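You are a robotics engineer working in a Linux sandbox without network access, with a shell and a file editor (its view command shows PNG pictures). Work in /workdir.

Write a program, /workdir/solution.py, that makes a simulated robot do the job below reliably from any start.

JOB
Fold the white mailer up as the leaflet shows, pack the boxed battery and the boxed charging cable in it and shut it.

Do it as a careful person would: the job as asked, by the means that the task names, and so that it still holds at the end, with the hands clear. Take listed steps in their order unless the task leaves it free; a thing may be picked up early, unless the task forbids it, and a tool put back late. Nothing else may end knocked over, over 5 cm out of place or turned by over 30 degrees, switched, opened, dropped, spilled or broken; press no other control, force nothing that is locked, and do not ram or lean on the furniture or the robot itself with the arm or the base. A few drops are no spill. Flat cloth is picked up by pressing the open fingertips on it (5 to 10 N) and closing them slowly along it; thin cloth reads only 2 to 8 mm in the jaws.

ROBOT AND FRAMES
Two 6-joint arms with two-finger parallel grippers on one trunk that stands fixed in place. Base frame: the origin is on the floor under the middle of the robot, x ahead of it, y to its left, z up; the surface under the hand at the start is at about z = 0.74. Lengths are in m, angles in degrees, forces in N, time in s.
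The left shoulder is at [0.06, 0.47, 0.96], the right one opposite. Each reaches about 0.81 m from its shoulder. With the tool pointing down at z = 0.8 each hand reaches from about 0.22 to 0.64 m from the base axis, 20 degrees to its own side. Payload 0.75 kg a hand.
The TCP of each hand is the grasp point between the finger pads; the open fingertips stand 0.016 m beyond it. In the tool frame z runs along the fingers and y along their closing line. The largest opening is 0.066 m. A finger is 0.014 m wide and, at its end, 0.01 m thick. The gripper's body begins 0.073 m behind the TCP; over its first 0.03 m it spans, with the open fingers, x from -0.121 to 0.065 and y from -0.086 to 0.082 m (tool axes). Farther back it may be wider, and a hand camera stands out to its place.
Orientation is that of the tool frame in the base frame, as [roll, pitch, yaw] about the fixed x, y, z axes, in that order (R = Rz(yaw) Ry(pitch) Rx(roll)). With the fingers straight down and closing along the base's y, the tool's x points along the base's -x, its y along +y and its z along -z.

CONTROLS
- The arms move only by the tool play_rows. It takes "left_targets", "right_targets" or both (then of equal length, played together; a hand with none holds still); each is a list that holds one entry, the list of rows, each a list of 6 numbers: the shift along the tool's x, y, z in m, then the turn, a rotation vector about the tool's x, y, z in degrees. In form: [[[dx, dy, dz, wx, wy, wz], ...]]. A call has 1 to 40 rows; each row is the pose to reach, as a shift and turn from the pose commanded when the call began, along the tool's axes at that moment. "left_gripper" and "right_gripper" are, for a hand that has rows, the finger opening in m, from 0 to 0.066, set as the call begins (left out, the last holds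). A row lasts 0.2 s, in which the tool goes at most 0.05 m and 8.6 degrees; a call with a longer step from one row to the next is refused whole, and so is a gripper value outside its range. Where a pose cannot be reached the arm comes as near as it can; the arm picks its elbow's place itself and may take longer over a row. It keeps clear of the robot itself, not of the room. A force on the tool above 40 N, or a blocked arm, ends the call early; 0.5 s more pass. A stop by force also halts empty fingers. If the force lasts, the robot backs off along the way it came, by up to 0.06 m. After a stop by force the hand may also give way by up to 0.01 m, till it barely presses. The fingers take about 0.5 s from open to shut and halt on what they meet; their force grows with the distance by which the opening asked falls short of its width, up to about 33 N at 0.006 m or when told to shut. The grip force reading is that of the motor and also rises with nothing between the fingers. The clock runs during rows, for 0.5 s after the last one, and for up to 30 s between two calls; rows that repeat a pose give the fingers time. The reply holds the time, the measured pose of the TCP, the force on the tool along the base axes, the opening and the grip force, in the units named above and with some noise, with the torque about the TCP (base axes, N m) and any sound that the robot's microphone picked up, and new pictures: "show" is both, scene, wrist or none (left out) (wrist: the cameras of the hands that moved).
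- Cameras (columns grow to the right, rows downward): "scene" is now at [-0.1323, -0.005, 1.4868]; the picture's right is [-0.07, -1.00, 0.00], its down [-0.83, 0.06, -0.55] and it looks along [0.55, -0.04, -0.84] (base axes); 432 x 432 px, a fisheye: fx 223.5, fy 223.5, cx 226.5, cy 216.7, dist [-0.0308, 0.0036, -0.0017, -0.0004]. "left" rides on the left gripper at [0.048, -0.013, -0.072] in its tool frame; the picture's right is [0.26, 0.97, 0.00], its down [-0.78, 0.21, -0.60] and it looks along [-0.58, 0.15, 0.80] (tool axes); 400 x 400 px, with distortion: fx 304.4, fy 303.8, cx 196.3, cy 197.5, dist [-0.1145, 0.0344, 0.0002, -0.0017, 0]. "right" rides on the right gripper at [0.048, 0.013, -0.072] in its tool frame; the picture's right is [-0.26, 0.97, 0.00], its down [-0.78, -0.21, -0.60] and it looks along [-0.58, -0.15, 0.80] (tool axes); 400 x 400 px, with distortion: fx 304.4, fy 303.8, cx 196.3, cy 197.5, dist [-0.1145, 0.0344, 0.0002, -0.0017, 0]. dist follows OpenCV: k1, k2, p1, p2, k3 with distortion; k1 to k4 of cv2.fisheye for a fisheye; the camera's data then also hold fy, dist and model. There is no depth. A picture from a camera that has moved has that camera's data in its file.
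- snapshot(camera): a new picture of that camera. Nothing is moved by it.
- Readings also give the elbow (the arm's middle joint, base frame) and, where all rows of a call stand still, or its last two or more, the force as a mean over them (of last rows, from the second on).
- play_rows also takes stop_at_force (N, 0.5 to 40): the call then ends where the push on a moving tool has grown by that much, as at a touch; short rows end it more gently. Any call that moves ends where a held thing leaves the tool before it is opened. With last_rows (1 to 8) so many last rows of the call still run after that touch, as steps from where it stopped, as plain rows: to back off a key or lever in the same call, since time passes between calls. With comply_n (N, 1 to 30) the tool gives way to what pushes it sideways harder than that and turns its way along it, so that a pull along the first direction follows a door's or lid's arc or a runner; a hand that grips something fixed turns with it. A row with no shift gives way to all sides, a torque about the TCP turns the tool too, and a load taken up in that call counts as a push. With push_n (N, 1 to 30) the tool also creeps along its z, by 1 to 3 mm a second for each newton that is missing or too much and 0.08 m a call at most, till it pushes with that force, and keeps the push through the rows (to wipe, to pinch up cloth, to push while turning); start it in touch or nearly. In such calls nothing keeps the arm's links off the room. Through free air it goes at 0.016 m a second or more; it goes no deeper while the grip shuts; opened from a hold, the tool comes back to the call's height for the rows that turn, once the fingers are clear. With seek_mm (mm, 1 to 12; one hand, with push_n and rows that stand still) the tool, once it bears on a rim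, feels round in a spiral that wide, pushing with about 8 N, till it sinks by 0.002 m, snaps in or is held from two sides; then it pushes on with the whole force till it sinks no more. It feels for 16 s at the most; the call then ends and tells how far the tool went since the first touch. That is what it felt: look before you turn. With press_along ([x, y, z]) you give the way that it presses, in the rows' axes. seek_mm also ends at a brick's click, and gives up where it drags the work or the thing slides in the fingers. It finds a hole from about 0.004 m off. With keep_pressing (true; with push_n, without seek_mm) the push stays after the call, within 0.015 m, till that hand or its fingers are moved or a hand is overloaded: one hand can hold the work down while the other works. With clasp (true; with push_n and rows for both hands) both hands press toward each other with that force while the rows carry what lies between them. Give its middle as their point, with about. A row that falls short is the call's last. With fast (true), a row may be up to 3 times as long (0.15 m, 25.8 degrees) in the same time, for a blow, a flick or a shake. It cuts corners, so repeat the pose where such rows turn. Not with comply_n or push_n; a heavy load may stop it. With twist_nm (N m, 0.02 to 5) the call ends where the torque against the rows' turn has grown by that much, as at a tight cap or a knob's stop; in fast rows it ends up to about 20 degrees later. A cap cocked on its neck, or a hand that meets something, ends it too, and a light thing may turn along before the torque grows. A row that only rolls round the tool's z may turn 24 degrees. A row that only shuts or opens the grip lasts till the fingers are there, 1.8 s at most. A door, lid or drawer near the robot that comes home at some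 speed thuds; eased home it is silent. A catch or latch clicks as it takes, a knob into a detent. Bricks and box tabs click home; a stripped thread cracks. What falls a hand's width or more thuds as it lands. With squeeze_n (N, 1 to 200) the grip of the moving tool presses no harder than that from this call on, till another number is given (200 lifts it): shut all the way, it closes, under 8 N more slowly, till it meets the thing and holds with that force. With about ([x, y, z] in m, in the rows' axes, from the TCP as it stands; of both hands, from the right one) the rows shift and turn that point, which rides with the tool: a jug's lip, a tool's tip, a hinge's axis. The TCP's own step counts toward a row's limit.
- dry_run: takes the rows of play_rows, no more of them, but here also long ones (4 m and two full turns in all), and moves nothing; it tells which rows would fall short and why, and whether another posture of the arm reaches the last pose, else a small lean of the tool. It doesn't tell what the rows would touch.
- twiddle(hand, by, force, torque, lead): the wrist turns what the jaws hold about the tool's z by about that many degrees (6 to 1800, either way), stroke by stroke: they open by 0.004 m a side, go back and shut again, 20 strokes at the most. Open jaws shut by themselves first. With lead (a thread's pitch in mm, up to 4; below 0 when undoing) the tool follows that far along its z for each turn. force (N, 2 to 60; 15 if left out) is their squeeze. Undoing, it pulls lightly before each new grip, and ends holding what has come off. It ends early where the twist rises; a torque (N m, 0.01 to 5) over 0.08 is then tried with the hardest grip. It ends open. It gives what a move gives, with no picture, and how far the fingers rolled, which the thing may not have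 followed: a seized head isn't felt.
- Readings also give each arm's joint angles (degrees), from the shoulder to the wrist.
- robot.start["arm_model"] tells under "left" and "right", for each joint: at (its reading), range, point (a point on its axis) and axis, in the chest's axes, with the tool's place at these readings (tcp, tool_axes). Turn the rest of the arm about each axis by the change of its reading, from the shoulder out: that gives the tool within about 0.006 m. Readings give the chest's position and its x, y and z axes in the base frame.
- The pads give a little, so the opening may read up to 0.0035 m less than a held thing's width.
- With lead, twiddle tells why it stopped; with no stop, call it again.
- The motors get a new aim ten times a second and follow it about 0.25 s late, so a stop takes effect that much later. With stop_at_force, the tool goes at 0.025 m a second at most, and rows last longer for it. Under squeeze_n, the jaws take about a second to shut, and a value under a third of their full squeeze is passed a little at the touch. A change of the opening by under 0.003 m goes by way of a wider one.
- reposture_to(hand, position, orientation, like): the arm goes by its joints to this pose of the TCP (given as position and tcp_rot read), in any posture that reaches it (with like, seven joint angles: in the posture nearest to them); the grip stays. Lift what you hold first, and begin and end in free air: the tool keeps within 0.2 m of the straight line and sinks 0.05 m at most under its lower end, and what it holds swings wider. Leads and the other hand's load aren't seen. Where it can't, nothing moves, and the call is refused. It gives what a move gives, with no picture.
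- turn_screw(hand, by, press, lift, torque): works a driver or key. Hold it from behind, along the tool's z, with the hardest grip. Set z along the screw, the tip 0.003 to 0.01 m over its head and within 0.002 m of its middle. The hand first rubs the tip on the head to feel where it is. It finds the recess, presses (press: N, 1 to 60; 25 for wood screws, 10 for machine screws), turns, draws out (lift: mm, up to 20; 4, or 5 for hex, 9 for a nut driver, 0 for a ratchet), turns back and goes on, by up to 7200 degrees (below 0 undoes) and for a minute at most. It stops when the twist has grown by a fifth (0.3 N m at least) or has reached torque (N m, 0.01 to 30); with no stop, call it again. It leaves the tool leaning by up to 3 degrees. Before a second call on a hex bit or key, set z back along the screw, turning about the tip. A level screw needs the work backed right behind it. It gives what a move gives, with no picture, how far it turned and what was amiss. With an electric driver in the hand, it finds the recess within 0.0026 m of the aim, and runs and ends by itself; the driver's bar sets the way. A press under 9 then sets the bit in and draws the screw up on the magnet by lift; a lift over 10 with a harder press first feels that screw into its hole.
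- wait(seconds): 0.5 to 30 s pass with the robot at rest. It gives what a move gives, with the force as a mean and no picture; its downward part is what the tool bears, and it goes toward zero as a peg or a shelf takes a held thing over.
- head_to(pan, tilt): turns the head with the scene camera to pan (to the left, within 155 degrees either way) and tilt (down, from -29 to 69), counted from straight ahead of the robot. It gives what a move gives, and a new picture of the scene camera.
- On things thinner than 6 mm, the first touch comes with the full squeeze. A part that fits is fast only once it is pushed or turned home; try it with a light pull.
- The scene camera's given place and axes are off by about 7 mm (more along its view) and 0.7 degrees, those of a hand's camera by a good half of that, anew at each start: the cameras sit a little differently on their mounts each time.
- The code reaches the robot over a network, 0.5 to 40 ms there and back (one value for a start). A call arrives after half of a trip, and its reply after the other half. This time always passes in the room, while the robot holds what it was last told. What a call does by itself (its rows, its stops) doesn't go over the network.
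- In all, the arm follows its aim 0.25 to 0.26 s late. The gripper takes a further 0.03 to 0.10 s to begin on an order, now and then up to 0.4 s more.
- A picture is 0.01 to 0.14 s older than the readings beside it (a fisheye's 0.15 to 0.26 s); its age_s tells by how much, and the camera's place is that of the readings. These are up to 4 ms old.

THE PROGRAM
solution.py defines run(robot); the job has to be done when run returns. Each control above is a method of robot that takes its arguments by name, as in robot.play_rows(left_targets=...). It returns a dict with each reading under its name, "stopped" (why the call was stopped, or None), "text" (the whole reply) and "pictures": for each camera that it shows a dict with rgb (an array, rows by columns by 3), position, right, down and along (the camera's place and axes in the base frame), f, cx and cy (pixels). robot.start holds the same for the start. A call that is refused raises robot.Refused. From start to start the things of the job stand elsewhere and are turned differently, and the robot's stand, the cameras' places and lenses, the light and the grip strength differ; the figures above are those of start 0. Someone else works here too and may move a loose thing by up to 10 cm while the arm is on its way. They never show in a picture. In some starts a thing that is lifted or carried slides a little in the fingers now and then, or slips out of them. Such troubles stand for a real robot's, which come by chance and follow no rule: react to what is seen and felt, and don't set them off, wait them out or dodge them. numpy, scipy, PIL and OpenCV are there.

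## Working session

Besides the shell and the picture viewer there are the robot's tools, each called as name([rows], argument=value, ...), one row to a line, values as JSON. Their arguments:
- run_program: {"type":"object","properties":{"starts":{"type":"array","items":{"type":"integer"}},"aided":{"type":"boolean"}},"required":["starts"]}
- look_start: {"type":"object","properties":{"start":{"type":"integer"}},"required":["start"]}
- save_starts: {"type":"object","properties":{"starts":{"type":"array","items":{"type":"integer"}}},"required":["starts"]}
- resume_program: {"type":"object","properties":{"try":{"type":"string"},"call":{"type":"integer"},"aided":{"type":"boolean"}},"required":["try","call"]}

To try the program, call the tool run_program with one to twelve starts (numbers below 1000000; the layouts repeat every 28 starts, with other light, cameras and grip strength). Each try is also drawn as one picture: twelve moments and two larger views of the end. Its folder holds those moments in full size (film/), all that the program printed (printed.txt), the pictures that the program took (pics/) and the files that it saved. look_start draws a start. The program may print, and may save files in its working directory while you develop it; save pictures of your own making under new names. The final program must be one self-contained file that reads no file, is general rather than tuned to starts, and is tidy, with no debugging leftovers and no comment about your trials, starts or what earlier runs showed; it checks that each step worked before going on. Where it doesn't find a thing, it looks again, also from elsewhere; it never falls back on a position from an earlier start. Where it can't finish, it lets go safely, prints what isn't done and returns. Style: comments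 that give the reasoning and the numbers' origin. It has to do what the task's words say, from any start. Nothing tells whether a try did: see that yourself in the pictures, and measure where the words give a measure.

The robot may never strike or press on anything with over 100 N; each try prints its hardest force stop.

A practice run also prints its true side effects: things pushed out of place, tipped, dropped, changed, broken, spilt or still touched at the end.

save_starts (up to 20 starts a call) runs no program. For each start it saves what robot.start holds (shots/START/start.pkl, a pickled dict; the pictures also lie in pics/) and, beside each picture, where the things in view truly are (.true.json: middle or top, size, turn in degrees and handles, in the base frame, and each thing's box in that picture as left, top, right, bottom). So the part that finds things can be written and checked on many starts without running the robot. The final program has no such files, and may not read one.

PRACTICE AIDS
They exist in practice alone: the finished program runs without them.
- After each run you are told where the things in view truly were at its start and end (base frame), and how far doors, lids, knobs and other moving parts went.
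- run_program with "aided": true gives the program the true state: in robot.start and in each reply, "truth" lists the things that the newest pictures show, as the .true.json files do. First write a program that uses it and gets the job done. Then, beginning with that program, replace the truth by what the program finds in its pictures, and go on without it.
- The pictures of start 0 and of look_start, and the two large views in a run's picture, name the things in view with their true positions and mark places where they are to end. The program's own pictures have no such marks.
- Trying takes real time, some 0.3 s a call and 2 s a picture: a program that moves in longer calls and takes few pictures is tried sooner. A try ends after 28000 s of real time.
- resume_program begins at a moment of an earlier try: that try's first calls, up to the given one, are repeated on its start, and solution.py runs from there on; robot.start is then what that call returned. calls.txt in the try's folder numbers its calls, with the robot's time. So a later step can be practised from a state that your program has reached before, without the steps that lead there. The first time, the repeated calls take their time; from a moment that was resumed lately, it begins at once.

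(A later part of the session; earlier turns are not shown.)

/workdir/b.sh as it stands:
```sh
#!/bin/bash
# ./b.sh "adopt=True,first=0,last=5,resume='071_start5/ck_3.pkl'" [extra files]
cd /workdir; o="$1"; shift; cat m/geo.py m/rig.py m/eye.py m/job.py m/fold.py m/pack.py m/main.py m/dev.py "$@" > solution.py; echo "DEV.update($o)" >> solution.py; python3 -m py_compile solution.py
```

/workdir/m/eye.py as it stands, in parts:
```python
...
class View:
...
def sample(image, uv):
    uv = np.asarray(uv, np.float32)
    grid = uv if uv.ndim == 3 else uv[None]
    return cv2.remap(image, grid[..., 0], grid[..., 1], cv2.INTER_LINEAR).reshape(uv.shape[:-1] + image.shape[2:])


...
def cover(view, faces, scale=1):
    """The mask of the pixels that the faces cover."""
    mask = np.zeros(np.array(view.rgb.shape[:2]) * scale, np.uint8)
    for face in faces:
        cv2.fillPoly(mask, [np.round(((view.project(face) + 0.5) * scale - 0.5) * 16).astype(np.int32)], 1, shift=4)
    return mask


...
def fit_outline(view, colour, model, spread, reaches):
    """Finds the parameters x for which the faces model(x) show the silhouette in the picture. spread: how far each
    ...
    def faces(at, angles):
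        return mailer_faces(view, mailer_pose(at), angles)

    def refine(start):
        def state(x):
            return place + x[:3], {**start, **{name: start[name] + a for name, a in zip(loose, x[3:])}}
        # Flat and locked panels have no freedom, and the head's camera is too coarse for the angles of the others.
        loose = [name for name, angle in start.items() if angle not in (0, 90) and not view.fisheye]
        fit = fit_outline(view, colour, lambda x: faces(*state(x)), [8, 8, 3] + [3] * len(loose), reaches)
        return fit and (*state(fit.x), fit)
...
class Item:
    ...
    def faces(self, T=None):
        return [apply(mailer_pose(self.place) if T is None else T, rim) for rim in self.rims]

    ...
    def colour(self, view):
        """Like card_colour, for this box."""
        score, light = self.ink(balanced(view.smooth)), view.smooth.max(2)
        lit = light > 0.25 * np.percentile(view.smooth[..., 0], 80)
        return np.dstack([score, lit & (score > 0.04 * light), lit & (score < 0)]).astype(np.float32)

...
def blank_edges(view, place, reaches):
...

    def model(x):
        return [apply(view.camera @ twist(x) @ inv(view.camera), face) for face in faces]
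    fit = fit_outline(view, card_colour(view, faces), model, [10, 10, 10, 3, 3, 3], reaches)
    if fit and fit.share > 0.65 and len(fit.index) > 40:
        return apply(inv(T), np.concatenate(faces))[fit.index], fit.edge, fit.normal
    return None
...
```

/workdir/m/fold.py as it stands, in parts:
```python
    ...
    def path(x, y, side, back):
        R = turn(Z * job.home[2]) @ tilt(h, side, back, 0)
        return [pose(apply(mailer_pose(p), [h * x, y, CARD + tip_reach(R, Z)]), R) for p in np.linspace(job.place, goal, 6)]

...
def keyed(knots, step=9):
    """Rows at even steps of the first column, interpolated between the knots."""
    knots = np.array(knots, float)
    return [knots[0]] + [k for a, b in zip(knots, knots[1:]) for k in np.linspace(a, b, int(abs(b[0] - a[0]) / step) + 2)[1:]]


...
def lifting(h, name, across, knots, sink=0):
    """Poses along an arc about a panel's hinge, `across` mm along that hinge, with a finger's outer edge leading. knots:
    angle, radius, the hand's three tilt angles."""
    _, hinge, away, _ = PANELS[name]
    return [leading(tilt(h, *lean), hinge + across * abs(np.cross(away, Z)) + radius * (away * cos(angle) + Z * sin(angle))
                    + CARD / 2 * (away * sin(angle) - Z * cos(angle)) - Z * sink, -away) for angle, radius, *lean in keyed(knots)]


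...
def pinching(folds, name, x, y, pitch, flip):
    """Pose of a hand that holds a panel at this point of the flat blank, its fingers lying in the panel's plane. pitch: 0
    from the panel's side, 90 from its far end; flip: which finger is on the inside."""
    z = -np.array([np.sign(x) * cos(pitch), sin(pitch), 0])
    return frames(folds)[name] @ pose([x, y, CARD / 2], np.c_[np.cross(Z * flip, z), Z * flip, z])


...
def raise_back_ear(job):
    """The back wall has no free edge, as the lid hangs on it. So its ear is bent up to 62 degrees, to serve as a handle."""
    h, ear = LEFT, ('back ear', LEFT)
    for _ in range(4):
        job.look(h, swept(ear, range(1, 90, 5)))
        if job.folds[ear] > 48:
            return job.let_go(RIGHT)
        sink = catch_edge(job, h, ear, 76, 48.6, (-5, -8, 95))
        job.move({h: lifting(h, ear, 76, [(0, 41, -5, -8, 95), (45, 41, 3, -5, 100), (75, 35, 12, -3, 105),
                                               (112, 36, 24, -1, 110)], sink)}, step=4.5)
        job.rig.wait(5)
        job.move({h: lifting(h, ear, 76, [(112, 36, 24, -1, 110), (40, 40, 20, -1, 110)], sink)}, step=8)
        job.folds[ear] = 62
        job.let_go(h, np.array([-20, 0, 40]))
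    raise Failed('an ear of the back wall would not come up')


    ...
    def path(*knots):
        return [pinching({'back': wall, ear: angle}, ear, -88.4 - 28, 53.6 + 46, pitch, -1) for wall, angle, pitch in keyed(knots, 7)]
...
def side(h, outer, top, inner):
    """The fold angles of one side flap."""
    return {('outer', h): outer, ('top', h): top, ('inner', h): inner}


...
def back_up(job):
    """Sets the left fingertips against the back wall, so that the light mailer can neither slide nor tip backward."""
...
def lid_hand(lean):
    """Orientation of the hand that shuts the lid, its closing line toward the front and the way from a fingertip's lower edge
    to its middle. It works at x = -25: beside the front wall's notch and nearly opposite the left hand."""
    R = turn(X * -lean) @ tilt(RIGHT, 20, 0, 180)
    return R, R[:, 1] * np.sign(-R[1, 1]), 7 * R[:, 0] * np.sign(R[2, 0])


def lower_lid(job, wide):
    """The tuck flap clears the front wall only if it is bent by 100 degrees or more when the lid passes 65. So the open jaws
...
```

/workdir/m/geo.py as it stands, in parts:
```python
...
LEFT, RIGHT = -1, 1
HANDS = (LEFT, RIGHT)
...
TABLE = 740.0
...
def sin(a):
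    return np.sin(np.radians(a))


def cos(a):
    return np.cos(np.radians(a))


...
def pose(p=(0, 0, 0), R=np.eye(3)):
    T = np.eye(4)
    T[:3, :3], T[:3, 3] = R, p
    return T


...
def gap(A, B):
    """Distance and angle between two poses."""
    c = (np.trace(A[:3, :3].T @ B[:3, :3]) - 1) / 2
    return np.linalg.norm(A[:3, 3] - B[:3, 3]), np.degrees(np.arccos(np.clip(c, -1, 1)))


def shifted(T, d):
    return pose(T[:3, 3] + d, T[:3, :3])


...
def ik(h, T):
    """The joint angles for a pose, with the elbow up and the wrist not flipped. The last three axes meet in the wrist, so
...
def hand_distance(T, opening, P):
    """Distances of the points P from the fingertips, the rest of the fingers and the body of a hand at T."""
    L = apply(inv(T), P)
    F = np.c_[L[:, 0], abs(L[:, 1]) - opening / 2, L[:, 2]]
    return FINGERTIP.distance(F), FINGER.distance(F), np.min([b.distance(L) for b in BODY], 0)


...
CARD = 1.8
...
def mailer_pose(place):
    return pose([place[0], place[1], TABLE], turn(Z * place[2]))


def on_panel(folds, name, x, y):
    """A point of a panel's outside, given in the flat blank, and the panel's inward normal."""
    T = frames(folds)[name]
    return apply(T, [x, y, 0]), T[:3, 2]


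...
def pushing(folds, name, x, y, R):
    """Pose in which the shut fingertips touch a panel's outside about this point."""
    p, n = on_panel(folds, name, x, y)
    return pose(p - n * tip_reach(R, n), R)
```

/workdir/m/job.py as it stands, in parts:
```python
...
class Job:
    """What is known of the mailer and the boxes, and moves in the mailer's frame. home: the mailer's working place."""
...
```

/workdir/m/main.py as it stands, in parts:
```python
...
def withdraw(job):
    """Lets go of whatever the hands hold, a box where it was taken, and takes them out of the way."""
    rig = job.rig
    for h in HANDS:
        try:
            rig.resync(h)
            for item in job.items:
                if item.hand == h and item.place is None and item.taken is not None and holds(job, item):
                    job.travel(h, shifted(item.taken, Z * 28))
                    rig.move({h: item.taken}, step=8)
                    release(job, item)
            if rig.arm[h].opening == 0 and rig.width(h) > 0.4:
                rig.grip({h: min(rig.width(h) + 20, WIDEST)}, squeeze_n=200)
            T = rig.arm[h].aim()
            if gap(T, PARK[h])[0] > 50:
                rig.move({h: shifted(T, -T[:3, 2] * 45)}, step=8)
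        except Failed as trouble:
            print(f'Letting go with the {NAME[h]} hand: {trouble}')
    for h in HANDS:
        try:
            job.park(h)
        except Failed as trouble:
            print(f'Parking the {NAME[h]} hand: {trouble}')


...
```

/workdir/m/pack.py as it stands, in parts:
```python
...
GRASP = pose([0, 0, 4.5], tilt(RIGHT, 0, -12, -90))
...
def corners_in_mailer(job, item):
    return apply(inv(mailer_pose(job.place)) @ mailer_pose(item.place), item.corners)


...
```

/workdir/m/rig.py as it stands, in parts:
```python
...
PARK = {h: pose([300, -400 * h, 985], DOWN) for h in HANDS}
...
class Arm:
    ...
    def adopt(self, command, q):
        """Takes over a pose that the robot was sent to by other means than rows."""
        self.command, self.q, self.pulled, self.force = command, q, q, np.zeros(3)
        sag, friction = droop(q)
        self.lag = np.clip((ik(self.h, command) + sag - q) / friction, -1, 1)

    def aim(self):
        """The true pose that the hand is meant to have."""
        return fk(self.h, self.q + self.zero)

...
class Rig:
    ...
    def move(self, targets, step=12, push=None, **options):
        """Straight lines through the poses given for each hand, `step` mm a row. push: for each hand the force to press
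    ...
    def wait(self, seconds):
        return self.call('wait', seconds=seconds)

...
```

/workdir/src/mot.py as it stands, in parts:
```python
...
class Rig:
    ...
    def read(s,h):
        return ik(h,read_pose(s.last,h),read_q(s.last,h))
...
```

```bash
cd /workdir; sed -n 291,540p m/fold.py
```

```text
    job.folds.update(side(h, 49, 6, 14))


def nudge_back(job, h):
    """Sets the back wall upright by a push on the lid's wing. If it leans out, its ears stand too high for the side wall to
    roll over them."""
    def path(*angles):
        return [pushing({'back': a}, ('wing', h), h * 114, 185, tilt(h, 35, 8, 175)) for a, in keyed(np.c_[list(angles)], 4)]
    job.approach(h, path(72)[0], 0, np.array([h * 15, 5, 10]))
    job.move({h: path(72, 97)}, step=6, rest=3)
    job.move({h: path(97, 76)}, step=8)
    job.folds['back'] = 88


def astride(h, x, z, lean=0, opening=0):
    """Pose of a hand over the side wall with its outer finger's inside at x. The locked wall's middle is at x = 88."""
    return pose([h * (x - opening / 2 * cos(lean)), -4, z + opening / 2 * sin(lean)], tilt(h, lean, -3, -90))


def roll_in(job, h):
    """Rolls the inner wall over the ears. Left to itself the flap would bend at the wrong one of the top's two creases."""
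    def lead(x, z, lean, opening=0):
        return leading(tilt(h, lean, -3, -90), np.array([h * x, -4, z]), -h * X, opening)

    def arc(opening, *knots):
        return [leading(tilt(h, lean, -3, -90), polar(h, a, r, -4), -h * X, opening) for a, r, lean in keyed(knots)]

    def push(inward, down):
        return {h: mailer_pose(job.place)[:3, :3] @ [-h * inward, 0, -down]}
    wide = 42
    # The shut fingers stand the flap up against the held front wall.
    job.approach(h, lead(170, 40, 14), 0, np.array([h * 8, 0, 30]))
    job.move({h: lead(170, 40, 14)}, rest=0)
    job.move({h: arc(0, (30, 74, 14), (60, 70, 15), (94, 68, 8))}, step=6)
    # A stroke inward and down, within 10 mm of the upper crease, bends that crease, and holding it for 4 s sets it.
    job.move({h: lead(82, 66, 0)}, step=2, push=push(5, 4), rest=4)
    job.move({h: lead(79, 61, -8)}, step=2, push=push(4, 8), rest=4)
    job.move({h: lead(79, 60, -8)}, step=2, push=push(2, 10), rest=22)
    audit(job, 'stroke', h)
    job.move({h: lead(79, 61, -5)}, push=push(0, 0))
    job.move({h: [lead(95, 75, 0), lead(120, 105, 10)]}, step=6)
    # The open hand brings the wall up again, its inner finger leading the inner wall's end over the ears, and comes down
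    # astride of both walls.
    job.move({h: lead(122, 88, 19, wide)}, grip={h: wide}, step=8, rest=2)
    job.move({h: arc(wide, (66, 76, 19), (80, 69, 19), (115, 66, 19))}, step=5)
    job.move({h: [astride(h, 91, 40, 15, wide), astride(h, 91, 19, 3, wide)]}, step=3, push=push(2, 0))
    audit(job, 'astride', h)


def seat(job, h):
    """Pinches the rolled-over wall and strokes it down till its two tabs have clicked into the floor."""
    rig = job.rig
    # The full grip lays the inner wall flat; under a light one the fingers slide and only draw it down. Further rounds take
    # it higher up, for a longer stroke.
    for top, squeeze in ((18, 3), (26, 5), (26, 8), (26, 3)):
        job.move({h: astride(h, 88, top)}, step=4, push={h: 0 * Z})
        rig.grip({h: 0}, squeeze_n=200)
        audit(job, f'shut w{rig.width(h):.1f}', h)
        rig.grip({h: 0}, rest=6, squeeze_n=squeeze)
        job.move({h: astride(h, 88, 14)}, push={h: -4 * Z}, step=1, rest=3)
        rig.grip({h: 24}, squeeze_n=200)
        if rig.clicks >= 2:
            break
    job.move({h: [astride(h, 88, 20), astride(h, 88, 110)]}, push={h: 0 * Z})
    job.folds.update(side(h, 90, 90, 90))


def fold_side(job, h):
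    """Ears in, side wall up, inner wall rolled over and locked. A look before each part tells which one is due."""
    states = [side(h, 90, 90, 90)] + [side(h, outer, top, inner) for outer in (0, 15, 30, 40, 50, 60)
                                      for top, inner in ((0, 0), (5, 15), (5, 35), (55, 15), (55, 35), (55, 60))]
    hold_front(job, -h)
    for _ in range(5):
        job.look(h, states)
        outer = job.folds['outer', h]
        # An unlocked wall may stand upright too, so both tabs must have been heard as well.
        if outer > 80 and job.rig.clicks >= 2:
            job.rig.clicks = 0
            job.folds.update({(name, h): 90 for name in ('outer', 'top', 'inner', 'front ear', 'back ear')})
            unpinch(job, -h)
            job.park(-h)
            job.look(h)
            return
        if outer < 30:
            fold_ears(job, h)
            raise_side(job, h)
        elif outer < 80:
            if job.folds['outer', -h] < 80:
                nudge_back(job, h)
            roll_in(job, h)
            seat(job, h)
        else:
            job.approach(h, astride(h, 88, 50), 24, Z * 40)
            seat(job, h)
    raise Failed(f'the {NAME[h]} side wall would not lock')


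# ---------------------------------------------------------------- shutting
def tuck_grip(job, h, lid, tuck):
    """Pose of a hand that holds the tuck flap from its end, 29 mm deep."""
    return pinching({'back': job.folds['back'], 'lid': lid, 'tuck': tuck}, 'tuck', h * 35, 215.5 + 24, 71, h)


def hold_tuck(job, h):
    """Takes the tuck flap where it was seen or else, as it shows poorly against the leaflet, where a bent one rests."""
    for tuck in (job.folds['tuck'], 28, 55):
        if pinch(job, h, tuck_grip(job, h, job.folds['lid'], tuck), 50):
            job.folds['tuck'] = tuck
            return
        job.look(h)
    raise Failed('the fingers missed the tuck flap')


def fold_wing(job, h):
    """One hand holds the open lid by its tuck flap while the other bends the wing so far that it stays inside the walls."""
    wing = ('wing', h)

    def path(a):
        R = tilt(h, *np.add((48, 20, 178), np.array((12, -35, -7)) * max(a, 0) / 160))
        return pushing({'back': job.folds['back'], wing: a}, wing, h * (82.3 + 36), 111.6 + 60, R)
    for _ in range(4):
        job.park(h)
        job.look(-h, swept(wing, range(1, 100, 10)))
        if job.folds[wing] > 70:
            return
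        hold_tuck(job, -h)
        job.rig.steady(-h)
        overfold(job, h, wing, path, 162, np.array([h * 30, 5, 15]), np.array([h * 25, 0, 10]))
        job.folds[wing] = 94
        unpinch(job, -h)
    raise Failed(f'the {NAME[h]} wing would not stay folded')


def back_up(job):
    """Sets the left fingertips against the back wall, so that the light mailer can neither slide nor tip backward."""
    T = pushing({'back': job.folds['back'] + 1}, 'back', -47, 53.6 + 45, tilt(LEFT, 56, 24, 180))
    if gap(job.aim(LEFT), T)[0] > 15:
        job.approach(LEFT, T, 0, np.array([-18, 16, 12]))
    job.move({LEFT: T}, step=4, push={LEFT: 0 * Z})
    job.rig.steady(LEFT)


def bend_tuck(job):
    """Creases the tuck flap to rest at 58 degrees. That makes it yield before the lid does when the lid is shut, yet leaves
    it the spring with which it holds on to the front wall."""
    h = RIGHT

    def path(first, last):
        return [tuck_grip(job, h, 0, tuck) for tuck, in keyed([[first], [last]], 6)]
    for _ in range(3):
        back_up(job)
        job.look(h)
        hold_tuck(job, h)
        job.rig.press(h, -2 * Z)
        job.move({h: path(job.folds['tuck'], 100)}, step=7)
        job.rig.wait(5)
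        audit(job, f'tuck peak w{job.rig.width(h):.1f}', h, -h)
        held = job.rig.width(h) > 0.4
        job.move({h: path(100, 60)}, step=7, push={h: 0 * Z})
        job.folds['tuck'] = 55
        unpinch(job, h)
        if held:
            return
    raise Failed('the tuck flap slid out of the fingers')


def lid_hand(lean):
    """Orientation of the hand that shuts the lid, its closing line toward the front and the way from a fingertip's lower edge
    to its middle. It works at x = -25: beside the front wall's notch and nearly opposite the left hand."""
    R = turn(X * -lean) @ tilt(RIGHT, 20, 0, 180)
    return R, R[:, 1] * np.sign(-R[1, 1]), 7 * R[:, 0] * np.sign(R[2, 0])


def lower_lid(job, wide):
    """The tuck flap clears the front wall only if it is bent by 100 degrees or more when the lid passes 65. So the open jaws
    go astride of the crease between the two, the front finger bending the flap while the hand draws the lid down."""
    def on_tuck(lid, tuck, lean):
        (R, forward, up), edge = lid_hand(lean), 10 * (lid + tuck + lean < 90)
        p = on_panel({'back': 86, 'lid': lid + 4, 'tuck': tuck}, 'tuck', -25, 215.5 + 30 + edge)[0]
        return pose(p - forward * (wide / 2 + edge) + up, R)
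    # Progress, the lid's angle from upright (the back wall rests 4 degrees short of that), tuck angle and the hand's lean.
    knots = [(0, -3, 32, -10), (20, -3, 52, -8), (55, 5, 85, 0), (83, 30, 95, 0), (107, 47, 110, 0), (131, 66, 112, -18)]
    start = job.folds['lid'] - 3 if job.folds['lid'] > 12 else -3
    path = [on_tuck(max(lid, start), tuck, lean) for _, lid, tuck, lean in keyed(knots, 6)]
    job.approach(RIGHT, path[0], wide, Z * 8)
    job.move({RIGHT: path}, step=5.5)
    audit(job, 'lid 66', RIGHT)


def press_lid(job, wide):
    """The rear finger presses the lid home until the front one rests on the rim, and holds it there for the crease to set."""
    def on_lid(lid, lean):
        R, forward, up = lid_hand(lean)
        return pose(on_panel({'back': 86, 'lid': lid + 4}, 'lid', -25, 215.5 - 40)[0] + forward * wide / 2 + up, R)
    path = [on_lid(*knot) for knot in keyed([(66, -18), (76, -2), (90, -2)], 3)]
    if gap(job.aim(RIGHT), path[0])[0] > 60:
        job.approach(RIGHT, path[0], wide)
    job.move({RIGHT: path}, step=4)
    job.rig.press(RIGHT, -5 * Z)
    job.rig.wait(8)
    audit(job, 'pressed', RIGHT)
    job.let_go(RIGHT, Z * 60)
    job.folds.update({'lid': 94, 'tuck': 86})


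def open_lid(job):
    """Stands the lid up again after its tuck flap has come down outside the front wall. The flap then sticks out about level,
    where it can be taken from the side."""
    def path(first, last):
        return [pinching({**job.folds, 'lid': lid, 'tuck': 38}, 'tuck', 58, 215.5 + 30, 8, -1)
                for lid, in keyed([[first], [last]], 6)]
    if pinch(job, RIGHT, path(job.folds['lid'], 0)[0], 44):
        job.rig.press(RIGHT, -3 * Z)
        job.move({RIGHT: path(job.folds['lid'], -5)}, step=6)
        job.rig.wait(5)
        audit(job, 'reopened', RIGHT)
        job.move({RIGHT: path(-5, 6)}, step=6, push={RIGHT: 0 * Z})
        job.folds.update({'lid': 6, 'tuck': 38})
        unpinch(job, RIGHT)


def shut_lid(job):
    """Shuts the lid. It stays down only with the tuck flap inside; otherwise it springs back to 58 degrees."""
    states = [{'lid': lid, 'tuck': tuck} for lid in range(1, 96, 6) for tuck in (32, 55, 70, 85)]
    # With this opening the rear finger just meets the lid when the front one has bent the flap far enough.
    wide, creased = 43, True
    for _ in range(8):
        job.look(RIGHT, states)
        if job.folds['lid'] + job.folds['back'] > 173:
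            return job.let_go(LEFT, np.array([-18, 16, 12]))
        back_up(job)
        job.look(RIGHT)
        if job.folds['lid'] > 68:
            press_lid(job, wide)
        elif job.folds['lid'] > 25:
            open_lid(job)
            creased = False
        elif not creased:
            bend_tuck(job)
            creased = True
        else:
            lower_lid(job, wide)
            press_lid(job, wide)
    raise Failed('the lid did not stay shut')
```

```bash
cd /workdir; cat m/pack.py; cat tmp/fake.py; cat tmp/s5.py
```

```text
# ---------------------------------------------------------------- packing
# The part of the table that the hands can reach.
TABLE_GRID = np.arange(190, 700, 3.), np.arange(-620, 620, 3.)
# The hand in a box's frame: across its width, the fingertips 4.5 mm over its underside, leaning by 12 degrees so that the
# body stays clear of the open lid.
GRASP = pose([0, 0, 4.5], tilt(RIGHT, 0, -12, -90))


def grasp_room(job, h, T):
    return min(job.room(h, T, WIDEST), job.room(h, shifted(T, Z * 40), WIDEST, job.cloud()))


def grasp_at(job, h, place):
    """The best pose in which the hand can take a box that lies at this place. A skew of 10 degrees still fits the jaws."""
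    def merit(option):
        T, skew = option
        spare = min(job.rig.arm[h].spare(shifted(T, Z * z)) for z in (0, 90))
        return min(grasp_room(job, h, T), 20) + 30 * min(spare - 2, 0) - 0.2 * abs(skew) - gap(T, job.rig.arm[h].aim())[1] / 60
    return max(((mailer_pose(place + [0, 0, way + skew]) @ GRASP, skew) for way in (0, 180) for skew in (0, -10, 10)), key=merit)[0]


def sight_item(job, item, ruled_out=()):
    """Finds a box with the head's camera and gives it to the hand on its side."""
    for view in job.scenes():
        score, place = item.find(view, *TABLE_GRID, ruled_out)
        say('sight', item.name, round(score, 2), place)
        if score > 0.12:
            item.place, item.hand = place, RIGHT if place[1] < job.place[1] else LEFT
            return
    raise Failed(f'the {item.name} is not to be seen')


def corners_in_mailer(job, item):
    return apply(inv(mailer_pose(job.place)) @ mailer_pose(item.place), item.corners)


def lies_inside(job, item):
    """Whether the box lies on the floor that the wings (x within 80) and the tuck flap (y from -47) leave free."""
    return job.folds['outer', RIGHT] > 80 and item.place is not None and (abs(corners_in_mailer(job, item)[:, :2] - [0, 4]) < [80, 51]).all()


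def hover(job, item):
    """Measures a sighted box from above with the hand's camera, until two views agree within 5 mm and degrees. Returns the
    pose in which to take it, or None."""
    h, grasp = item.hand, None
    for roll, height in ((0, 90), (0, 62), (25, 95), (-25, 95), (0, 62)):
        T = grasp_at(job, h, item.place) @ pose(R=turn(X * roll))
        T = shifted(T, Z * height if roll == 0 else -T[:3, 2] * height)
        if job.rig.arm[h].spare(T) < 0 or job.room(h, T, WIDEST, job.cloud()) < 3:
            continue
        job.travel(h, T, WIDEST)
        seen = item.measure(job.rig.view(h), item.place)
        if seen:
            item.place, rise = seen
            before, grasp = grasp, shifted(grasp_at(job, h, item.place), Z * rise)
            if lies_inside(job, item) or before is not None and max(gap(before, grasp)) < 5:
                break
    return grasp


def push_out(job, item):
    """Pushes a box away from the robot's platform, beside which the hand has no room to take it."""
    h, near = item.hand, apply(mailer_pose(item.place), item.corners)[:, 0].min()
    T = pose([near - 22, item.place[1], TABLE + 8], turn(Z * -90) @ tilt(h, 0, 27, 90))
    job.travel(h, shifted(T, Z * 40), 36)
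    job.rig.move({h: [T, shifted(T, X * 70), shifted(T, [62, 0, 40])]}, step=8)


def draw_off(job, item):
    """Draws a box toward the open table beside the mailer with the fingertips pressed on its top."""
    h, middle = item.hand, apply(mailer_pose(item.place), [0, 0, item.size[2]])
    options = [pose(middle + Z * tip_reach(R, Z), R) for R in (turn(Z * -90) @ tilt(h, 20, back, 0) for back in (0, -25, 15))]
    T = max(options, key=lambda T: min(job.room(h, T, 0, job.cloud()), 10 * job.rig.arm[h].spare(T)))
    job.travel(h, shifted(T, Z * 50), 0)
    job.rig.move({h: [shifted(T, Z * 8), T]}, step=8)
    job.rig.press(h, -4 * Z)
    job.rig.move({h: shifted(T, unit(np.r_[[job.home[0] + 50, -280 * h] - item.place[:2], 0]) * 70)}, step=5)
    job.let_go(h)


def holds(job, item):
    """Whether the shut jaws read the box's width; the pads give by up to 3.5 mm."""
    return job.rig.arm[item.hand].opening == 0 and abs(job.rig.width(item.hand) - item.size[0]) < 4


def release(job, item, opening=WIDEST):
    job.rig.grip({item.hand: opening}, squeeze_n=200)
    job.let_go(item.hand, Z * 45)


def take(job, item, T, opening):
    """Grips a box, lifts it and tells whether it is held. It is carried low, so that it would not fall far if it
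    slipped."""
    rig, h = job.rig, item.hand
    job.travel(h, shifted(T, Z * 60), opening)
    rig.move({h: T}, step=8)
    rig.grip({h: 0}, squeeze_n=25)
    say('width', item.name, rig.width(h))
    if holds(job, item):
        skew = wrap(np.degrees(np.arctan2(T[1, 1], T[0, 1])) - 180 - item.place[2], 180)
        item.place, item.taken, item.grasp = None, T, pose(R=turn(Z * skew)) @ GRASP
        rig.move({h: shifted(T, Z * (28 if opening == WIDEST else 80))}, step=8)
    if not holds(job, item):
        release(job, item, opening)
    return holds(job, item)


def pick(job, item):
    """Finds a box and takes it, unless it turns out to lie in the mailer. Look-alikes are ruled out by the closer view, and
    a box that lies too near the platform or a wall is first moved into the open."""
    ruled_out = []
    for _ in range(7):
        job.park(*HANDS)
        sight_item(job, item, ruled_out)
        T = hover(job, item)
        if T is None:
            ruled_out, item.place = ruled_out + [item.place] if len(ruled_out) < 2 else [], None
            continue
        if lies_inside(job, item):
            return
        h, walls = item.hand, job.cloud()[job.cloud()[:, 2] > TABLE + 5]
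        openings = [w for w in (WIDEST, item.size[0] + 7) if np.min(hand_distance(T, w, walls), initial=9) > 0]
        if item.place[0] < 300 and job.room(h, T, WIDEST) < 20:
            push_out(job, item)
        elif not openings or job.room(h, T, WIDEST) < 0:
            draw_off(job, item)
        elif take(job, item, T, openings[0]):
            return
    raise Failed(f'the {item.name} could not be picked up')


def work_area(job):
    """Points that the blank passes on its way to its working place, and those of the fingers that lift the side flaps."""
    blank = np.concatenate(list(PANEL_POINTS.values()))
    fingers = [(h * x, y, 0) for h in HANDS for x in (225, 245) for y in (-25, -8, 10)]
    return np.concatenate([apply(mailer_pose(p), blank) for p in np.linspace(job.place, job.home, 5)]
                          + [apply(mailer_pose(job.home), fingers)])


def free_spot(job, item):
    """The nearest place on the box's own side with 75 mm of bare wood around it, outside the work area."""
    xs, ys = np.arange(0, 850, 4), np.arange(-550, 550, 4)
    wood = np.uint8(card_map(job.scene(), xs, ys) < -0.3)
    own = apply(mailer_pose(item.place), item.corners[:4] * 1.35)
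    cv2.fillPoly(wood, [np.int32((own[:, :2] - [xs[0], ys[0]])[:, ::-1] / 4)], 1)
    wood = cv2.morphologyEx(wood, cv2.MORPH_CLOSE, np.ones((3, 3)))
    for x, y, _ in work_area(job):
        cv2.circle(wood, (int((y - ys[0]) / 4), int((x - xs[0]) / 4)), 3, 0, -1)
    room = 4 * cv2.distanceTransform(wood, cv2.DIST_L2, 5)
    merit = np.minimum(room, 75) - 0.1 * np.hypot(xs[:, None] - item.place[0], ys - item.place[1])
    merit[~np.outer((xs > 290) & (xs < 520), -item.hand * ys > 200)] = -np.inf
    i, j = np.unravel_index(merit.argmax(), merit.shape)
    say('spot', item.name, xs[i], ys[j], room[i, j])
    return np.array([xs[i], ys[j], -90.])


def clear_way(job):
    """Sets aside any box that lies within 14 mm of the work area, so that the blank doesn't shove it along."""
    for item in job.items:
        if item.packed:
            continue
        for _ in range(4):
            job.park(*HANDS)
            sight_item(job, item)
            local = abs(apply(inv(mailer_pose(item.place)), work_area(job))[:, :2]) - item.size[:2] / 2
            if np.hypot(*np.maximum(local, 0).T).min() > 14:
                break
            spot = free_spot(job, item)
            pick(job, item)
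            h = item.hand
            T = grasp_at(job, h, spot)
            job.travel(h, shifted(T, Z * 28))
            job.rig.move({h: T}, step=8)
            release(job, item)
            item.place = spot
        else:
            raise Failed(f'the {item.name} stays in the way')


def put_in(job, item):
    """Lays the held box crosswise in the mailer. The hand has room only within 27 mm of the middle, so the first box is
    then pushed to its end. The second goes beside it or, if that leaves no room, on top: both together are 34 mm high."""
    rig, h = job.rig, item.hand
    others = [corners_in_mailer(job, other)[:, 0] for other in job.items if other.packed]
    x, item.level = h * 20, 0
    if others:
        end = np.sign(others[0].mean())
        x = -27 * end
        if (end * others[0]).min() < 2 or abs(others[0].mean()) < 38:
            x, item.level = np.clip(others[0].mean(), -24, 24), job.items[0].size[2]
    floor = CARD + item.level
    T, beside = shifted(item.grasp, [x, 2.5, floor]), shifted(item.grasp, [h * 190, -18, 0])
    job.travel(h, job.world(shifted(beside, Z * 30)))
    if not holds(job, item):
        return release(job, item)
    # 82 mm clears the 58 mm wall.
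    job.move({h: [shifted(beside, Z * 82), shifted(T, [0, -6, 82 - floor])]}, step=20)
    slip = item.slip(rig.view(h), rig.tip(h) @ inv(item.grasp)) if holds(job, item) else None
    # A box that hangs askew is set down beside the mailer to be taken anew; a small slip is made up for.
    if slip is None or abs(slip[1]) > 15 or abs(slip[3]) > 20:
        job.move({h: [shifted(beside, Z * z) for z in ((82, 22, 4) if holds(job, item) else (82,))]}, step=15)
        return release(job, item)
    T = pose([x, 2.5 - slip[1], floor + max(0, -slip[2])], turn(Z * -slip[5])) @ item.grasp
    job.move({h: [shifted(T, Z * 60), shifted(T, Z * 8), T]}, step=7)
    rig.grip({h: item.size[0] + 7}, squeeze_n=200)
    job.move({h: shifted(T, [0, -3, 26])}, step=7)
    if not others:
        # The shut fingers go down beside the box and push it till it is 46 mm from the middle.
        rig.grip({h: 0})
        job.move({h: [shifted(T, [-h * 46, -3, 26]), shifted(T, [-h * 46, 0, 2]), shifted(T, [-h * 8, 0, 2]),
                      shifted(T, [-h * 13, 0, 4])]}, step=6)
    job.move({h: shifted(T, [0, -10, 95])})


def seen_inside(job, item):
    """Looks for the box in the mailer; once it has been carried, with the other hand's camera too."""
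    for h in (item.hand, -item.hand):
        job.park(-h)
        seen = item.measure(job.look(h), job.place)
        item.place = seen and seen[0]
        if seen or item.taken is None:
            break
    return lies_inside(job, item)


def pack(job, item):
    """Takes the box and puts it in until it is seen inside. One that was lost on the way is looked for again."""
    for _ in range(6):
        if not seen_inside(job, item):
            pick(job, item)
        if lies_inside(job, item):
            item.packed = True
            audit(job, 'packed', item.hand)
            return
        put_in(job, item)
    raise Failed(f'the {item.name} did not get into the mailer')
# offline: run the steps against a robot that does exactly what is asked (finds planning errors). args: start x y yaw home_x
import sys,time,pickle,glob
exec(open('/workdir/solution.py').read())
np.set_printoptions(precision=1,suppress=True,linewidth=200)
say=lambda *a:print(*a)
audit=audit_held=lambda *a,**k:None
def fcall(self,name,**args):
    self.n=getattr(self,'n',0)+1
    return {**self.last,'stopped':None}
Rig.clicks=property(lambda s:2,lambda s,v:0); Rig.call=fcall; Rig.read_joints=lambda self,h:self.arm[h].q; Rig.view=lambda s,h:None; Rig.width=lambda s,h:1
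holds=lambda j,i:j.rig.arm[i.hand].opening==0; clear_way=lambda j:0; Job.sight=lambda s:0; Job.scenes=lambda s:[0]
def fmeasure(s,v,near):
    if near is job.place: return None if s.taken is None else (np.r_[apply(mailer_pose(near),[47 if s.hand==1 else -25,2,0])[:2],near[2]],0)
    return np.array(near,float),0
Item.measure=fmeasure; Item.slip=lambda *a:np.zeros(6)
def fit_mailer(view,place,folds,guesses,reaches): return place,dict(folds),Fit(0,np.zeros(3),1,0,0,0)
audit_look=lambda j,h,v,g,f:f
class R: start=pickle.load(open('/workdir/shots/5/start.pkl','rb'))
for place,home,its in eval(sys.argv[1]) if len(sys.argv)>1 else [((304,-8,-81),(345,0,-90),((323,-343,127),(296,302,161)))]:
    Item.find=lambda s,*a:(1,np.array(its[s.name=='cable'],float))
    job=Job(R); job.place=np.array(place,float); job.home=np.array(home,float); t=time.time()
    for h in HANDS: job.rig.arm[h].q=ik(h,PARK[h]); job.rig.arm[h].adopt(PARK[h],ik(h,PARK[h]))
    try:
        for title,step in STEPS[1:int(sys.argv[2]) if len(sys.argv)>2 else 99]: step(job)
        print(place,home,'ok',job.rig.n,round(time.time()-t,1),'s')
    except Exception as e: print(place,home,'FAIL',title,repr(e)[:200],[f'{f.name}:{f.lineno}' for f in traceback.extract_tb(e.__traceback__)][1:])
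exec(open('/workdir/tmp/fake.py').read().split("for place,home,its")[0])
for place in ((332,16,-83),(332,-16,-97),(332,16,-97),(332,-16,-83),(375,-16,-97),(375,16,-83),(375,16,-97),(375,-16,-83),(375,10,-86),(372,16,-83)):
    job=Job(R); job.home=np.array((355,0,-90.)); job.place=np.array(place,float); job.folds.update({'front':89,'back':86,**side(1,90,90,90),**side(-1,90,90,90),**{(n+' ear',h):90 for n in('front','back') for h in HANDS}})
    for h in HANDS: job.rig.arm[h].q=ik(h,PARK[h]); job.rig.arm[h].adopt(PARK[h],ik(h,PARK[h]))
    rooms={h:99 for h in HANDS}; ch=check_hands
    def check_hands(rig,paths,grip):
        for h,p in paths.items(): rooms[h]=round(min(rooms[h],*(joint_room(q) for q,_ in p)),1)
    try: fold_wing(job,1); fold_wing(job,-1); bend_tuck(job); shut_lid(job); job.park(*HANDS); print(place,'ok',rooms)
    except Exception as e: print(place,'FAIL',repr(e)[:200],[f'{f.name}:{f.lineno}' for f in traceback.extract_tb(e.__traceback__)][1:])
    check_hands=ch
```

```bash
cd /workdir; for f in geo rig eye job fold pack main; do awk -v f=$f 'length>128{print f":"FNR": "length": "$0}' m/$f.py; done
```

```text
eye:138: 136:         expected = (found | (sample(colour, uv - 3 * normal)[:, 1:].sum(1) * sample(colour, uv + 3 * normal)[:, 1:].sum(1) > 0.5)).sum()
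eye:243: 136:         other = refine(max(({**folds, **guess} for guess in guesses), key=lambda angles: (cover(view, faces(at, angles)) * vote).sum()))
eye:310: 133:             fit = fit_outline(view, self.colour(view), lambda x: self.faces(shifted(mailer_pose(place + x[:3]), Z * (level + x[3]))),
job:49: 136:         return room if cloud is None else min(room, np.min(hand_distance(T, opening, cloud), initial=room), fingers[:, 2].min() - TABLE)
job:136: 135:         near, yaws = ((350, 0), range(-180, 180, 3)) if self.place is None else (self.place[:2], self.place[2] + np.arange(-45, 46, 3))
fold:33: 130:     paths = [path(*spot, *lean) for lean in ((18, 0), (26, -12), (34, -24)) for spot in ((120, 85), (120, 0), (180, 0), (75, 85))]
fold:80: 130:                     + CARD / 2 * (away * sin(angle) - Z * cos(angle)) - Z * sink, -away) for angle, radius, *lean in keyed(knots)]
fold:146: 132:         job.move({h: lifting(h, 'front', -45, [(0, 50, 4, 24, 0), (45, 50, 10, 10, 0), (75, 44, 15, -4, 3)], sink)}, step=5, rest=0)
fold:180: 134:         return [pinching({'back': wall, ear: angle}, ear, -88.4 - 28, 53.6 + 46, pitch, -1) for wall, angle, pitch in keyed(knots, 7)]
fold:264: 136:             return pushing({wall: np.interp(a, (0, 90), (job.folds[wall], 92)), ear: a}, ear, h * (88.4 + along), sign * (53.6 + up), R)
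fold:285: 130:     job.move({h: lifting(h, end, -8, [(0, 50, -8, -8, 90), (25, 50, 4, -4, 90), (45, 47, 19, 0, 90), (62, 39, 32, 0, 90)], sink)},
pack:21: 132:     return max(((mailer_pose(place + [0, 0, way + skew]) @ GRASP, skew) for way in (0, 180) for skew in (0, -10, 10)), key=merit)[0]
pack:41: 141:     return job.folds['outer', RIGHT] > 80 and item.place is not None and (abs(corners_in_mailer(job, item)[:, :2] - [0, 4]) < [80, 51]).all()
```

```bash
cd /workdir; cp -r m m_pre; cat > tmp/wrapl.py <<'EOF'
def rep(f,a,b):
    p=f'/workdir/m/{f}.py'; t=open(p).read(); assert t.count(a)==1,(f,a,t.count(a)); open(p,'w').write(t.replace(a,b))
rep('eye','''        expected = (found | (sample(colour, uv - 3 * normal)[:, 1:].sum(1) * sample(colour, uv + 3 * normal)[:, 1:].sum(1) > 0.5)).sum()
''','''        inside, outside = (sample(colour, uv + d * normal)[:, 1:].sum(1) for d in (-3, 3))
        expected = (found | (inside * outside > 0.5)).sum()
''')
rep('eye','''        other = refine(max(({**folds, **guess} for guess in guesses), key=lambda angles: (cover(view, faces(at, angles)) * vote).sum()))
''','''        rivals = [{**folds, **guess} for guess in guesses]
        other = refine(max(rivals, key=lambda angles: (cover(view, faces(at, angles)) * vote).sum()))
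''')
rep('eye','''            fit = fit_outline(view, self.colour(view), lambda x: self.faces(shifted(mailer_pose(place + x[:3]), Z * (level + x[3]))),
                              [6, 6, 6, 3], (16, 8, 4, 4))
''','''
            def model(x):
                return self.faces(shifted(mailer_pose(place + x[:3]), Z * (level + x[3])))
            fit = fit_outline(view, self.colour(view), model, [6, 6, 6, 3], (16, 8, 4, 4))
''')
rep('job','''        return room if cloud is None else min(room, np.min(hand_distance(T, opening, cloud), initial=room), fingers[:, 2].min() - TABLE)
''','''        if cloud is None:
            return room
        return min(np.min(hand_distance(T, opening, cloud), initial=room), fingers[:, 2].min() - TABLE)
''')
rep('job','''        near, yaws = ((350, 0), range(-180, 180, 3)) if self.place is None else (self.place[:2], self.place[2] + np.arange(-45, 46, 3))
''','''        near, yaws = (350, 0), range(-180, 180, 3)
        if self.place is not None:
            near, yaws = self.place[:2], self.place[2] + np.arange(-45, 46, 3)
''')
rep('fold','''    paths = [path(*spot, *lean) for lean in ((18, 0), (26, -12), (34, -24)) for spot in ((120, 85), (120, 0), (180, 0), (75, 85))]
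''','''    paths = [path(*spot, *lean) for lean in ((18, 0), (26, -12), (34, -24))
             for spot in ((120, 85), (120, 0), (180, 0), (75, 85))]
''')
rep('fold','''                    + CARD / 2 * (away * sin(angle) - Z * cos(angle)) - Z * sink, -away) for angle, radius, *lean in keyed(knots)]
''','''                    + CARD / 2 * (away * sin(angle) - Z * cos(angle)) - Z * sink, -away)
            for angle, radius, *lean in keyed(knots)]
''')
rep('fold','''        job.move({h: lifting(h, 'front', -45, [(0, 50, 4, 24, 0), (45, 50, 10, 10, 0), (75, 44, 15, -4, 3)], sink)}, step=5, rest=0)
        over = [(75, 44, 15, -4, 3), (110, 44, 22, -2, 3), (152, 46, 29, 2, 3)]
''','''        up = [(0, 50, 4, 24, 0), (45, 50, 10, 10, 0), (75, 44, 15, -4, 3)]
        over = [up[-1], (110, 44, 22, -2, 3), (152, 46, 29, 2, 3)]
        job.move({h: lifting(h, 'front', -45, up, sink)}, step=5, rest=0)
''')
rep('fold','''        job.move({h: lifting(h, ear, 76, [(0, 41, -5, -8, 95), (45, 41, 3, -5, 100), (75, 35, 12, -3, 105),
                                               (112, 36, 24, -1, 110)], sink)}, step=4.5)
        job.rig.wait(5)
        job.move({h: lifting(h, ear, 76, [(112, 36, 24, -1, 110), (40, 40, 20, -1, 110)], sink)}, step=8)
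''','''        up = [(0, 41, -5, -8, 95), (45, 41, 3, -5, 100), (75, 35, 12, -3, 105), (112, 36, 24, -1, 110)]
        job.move({h: lifting(h, ear, 76, up, sink)}, step=4.5)
        job.rig.wait(5)
        job.move({h: lifting(h, ear, 76, [up[-1], (40, 40, 20, -1, 110)], sink)}, step=8)
''')
rep('fold','''        return [pinching({'back': wall, ear: angle}, ear, -88.4 - 28, 53.6 + 46, pitch, -1) for wall, angle, pitch in keyed(knots, 7)]
''','''        return [pinching({'back': wall, ear: angle}, ear, -88.4 - 28, 53.6 + 46, pitch, -1)
                for wall, angle, pitch in keyed(knots, 7)]
''')
rep('fold','''            return pushing({wall: np.interp(a, (0, 90), (job.folds[wall], 92)), ear: a}, ear, h * (88.4 + along), sign * (53.6 + up), R)
''','''            folds = {wall: np.interp(a, (0, 90), (job.folds[wall], 92)), ear: a}
            return pushing(folds, ear, h * (88.4 + along), sign * (53.6 + up), R)
''')
rep('fold','''    job.move({h: lifting(h, end, -8, [(0, 50, -8, -8, 90), (25, 50, 4, -4, 90), (45, 47, 19, 0, 90), (62, 39, 32, 0, 90)], sink)},
             step=5)
''','''    up = [(0, 50, -8, -8, 90), (25, 50, 4, -4, 90), (45, 47, 19, 0, 90), (62, 39, 32, 0, 90)]
    job.move({h: lifting(h, end, -8, up, sink)}, step=5)
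''')
rep('pack','''    return max(((mailer_pose(place + [0, 0, way + skew]) @ GRASP, skew) for way in (0, 180) for skew in (0, -10, 10)), key=merit)[0]
''','''    options = [(mailer_pose(place + [0, 0, way + skew]) @ GRASP, skew) for way in (0, 180) for skew in (0, -10, 10)]
    return max(options, key=merit)[0]
''')
rep('pack','''    return job.folds['outer', RIGHT] > 80 and item.place is not None and (abs(corners_in_mailer(job, item)[:, :2] - [0, 4]) < [80, 51]).all()
''','''    return (job.folds['outer', RIGHT] > 80 and item.place is not None
            and (abs(corners_in_mailer(job, item)[:, :2] - [0, 4]) < [80, 51]).all())
''')
rep('main','''        except Failed as trouble:
            print(f'Trying to {title}: {trouble}.')
''','''        # A picture with nothing usable in it, such as one that a hand fills, makes the fits raise a ValueError.
        except (Failed, ValueError) as trouble:
            print(f'Trying to {title}: {trouble}.')
''')
EOF
python3 tmp/wrapl.py; ./b.sh ""; export OMP_NUM_THREADS=1
cat > tmp/s7.py <<'EOF'
exec(open('/workdir/tmp/fake.py').read().split("for place,home,its")[0])
job=Job(R); job.home=np.array((355,0,-90.)); job.place=np.array((345,0,-90.)); job.folds.update({'front':89,'back':86,**side(1,90,90,90),**side(-1,90,90,90),**{(n+' ear',h):90 for n in('front','back') for h in HANDS},('wing',1):94,('wing',-1):94,'tuck':55,'lid':3})
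for h in HANDS: job.rig.arm[h].q=ik(h,PARK[h]); job.rig.arm[h].adopt(PARK[h],ik(h,PARK[h]))
back_up(job); lower_lid(job,43)
R_,f,u=lid_hand(-18); P=pose(on_panel({'back':86,'lid':70},'lid',-25,215.5-40)[0]+f*43/2+u,R_); print('gap',gap(job.aim(RIGHT),P))
EOF
python3 tmp/s7.py; (time python3 tmp/fake.py) 2>&1 | tail -12
```

```text
HANDS 8 18
gap (np.float64(2.3755245641949014), np.float64(1.7075472925031877e-06))
sight battery 1 [ 323. -343.  127.]
width battery 1
sight cable 1 [296. 302. 161.]
width cable 1
HANDS 284 17
(304, -8, -81) (345, 0, -90) ok 296 36.3 s

real	0m37.335s
user	0m30.212s
sys	0m0.197s
```

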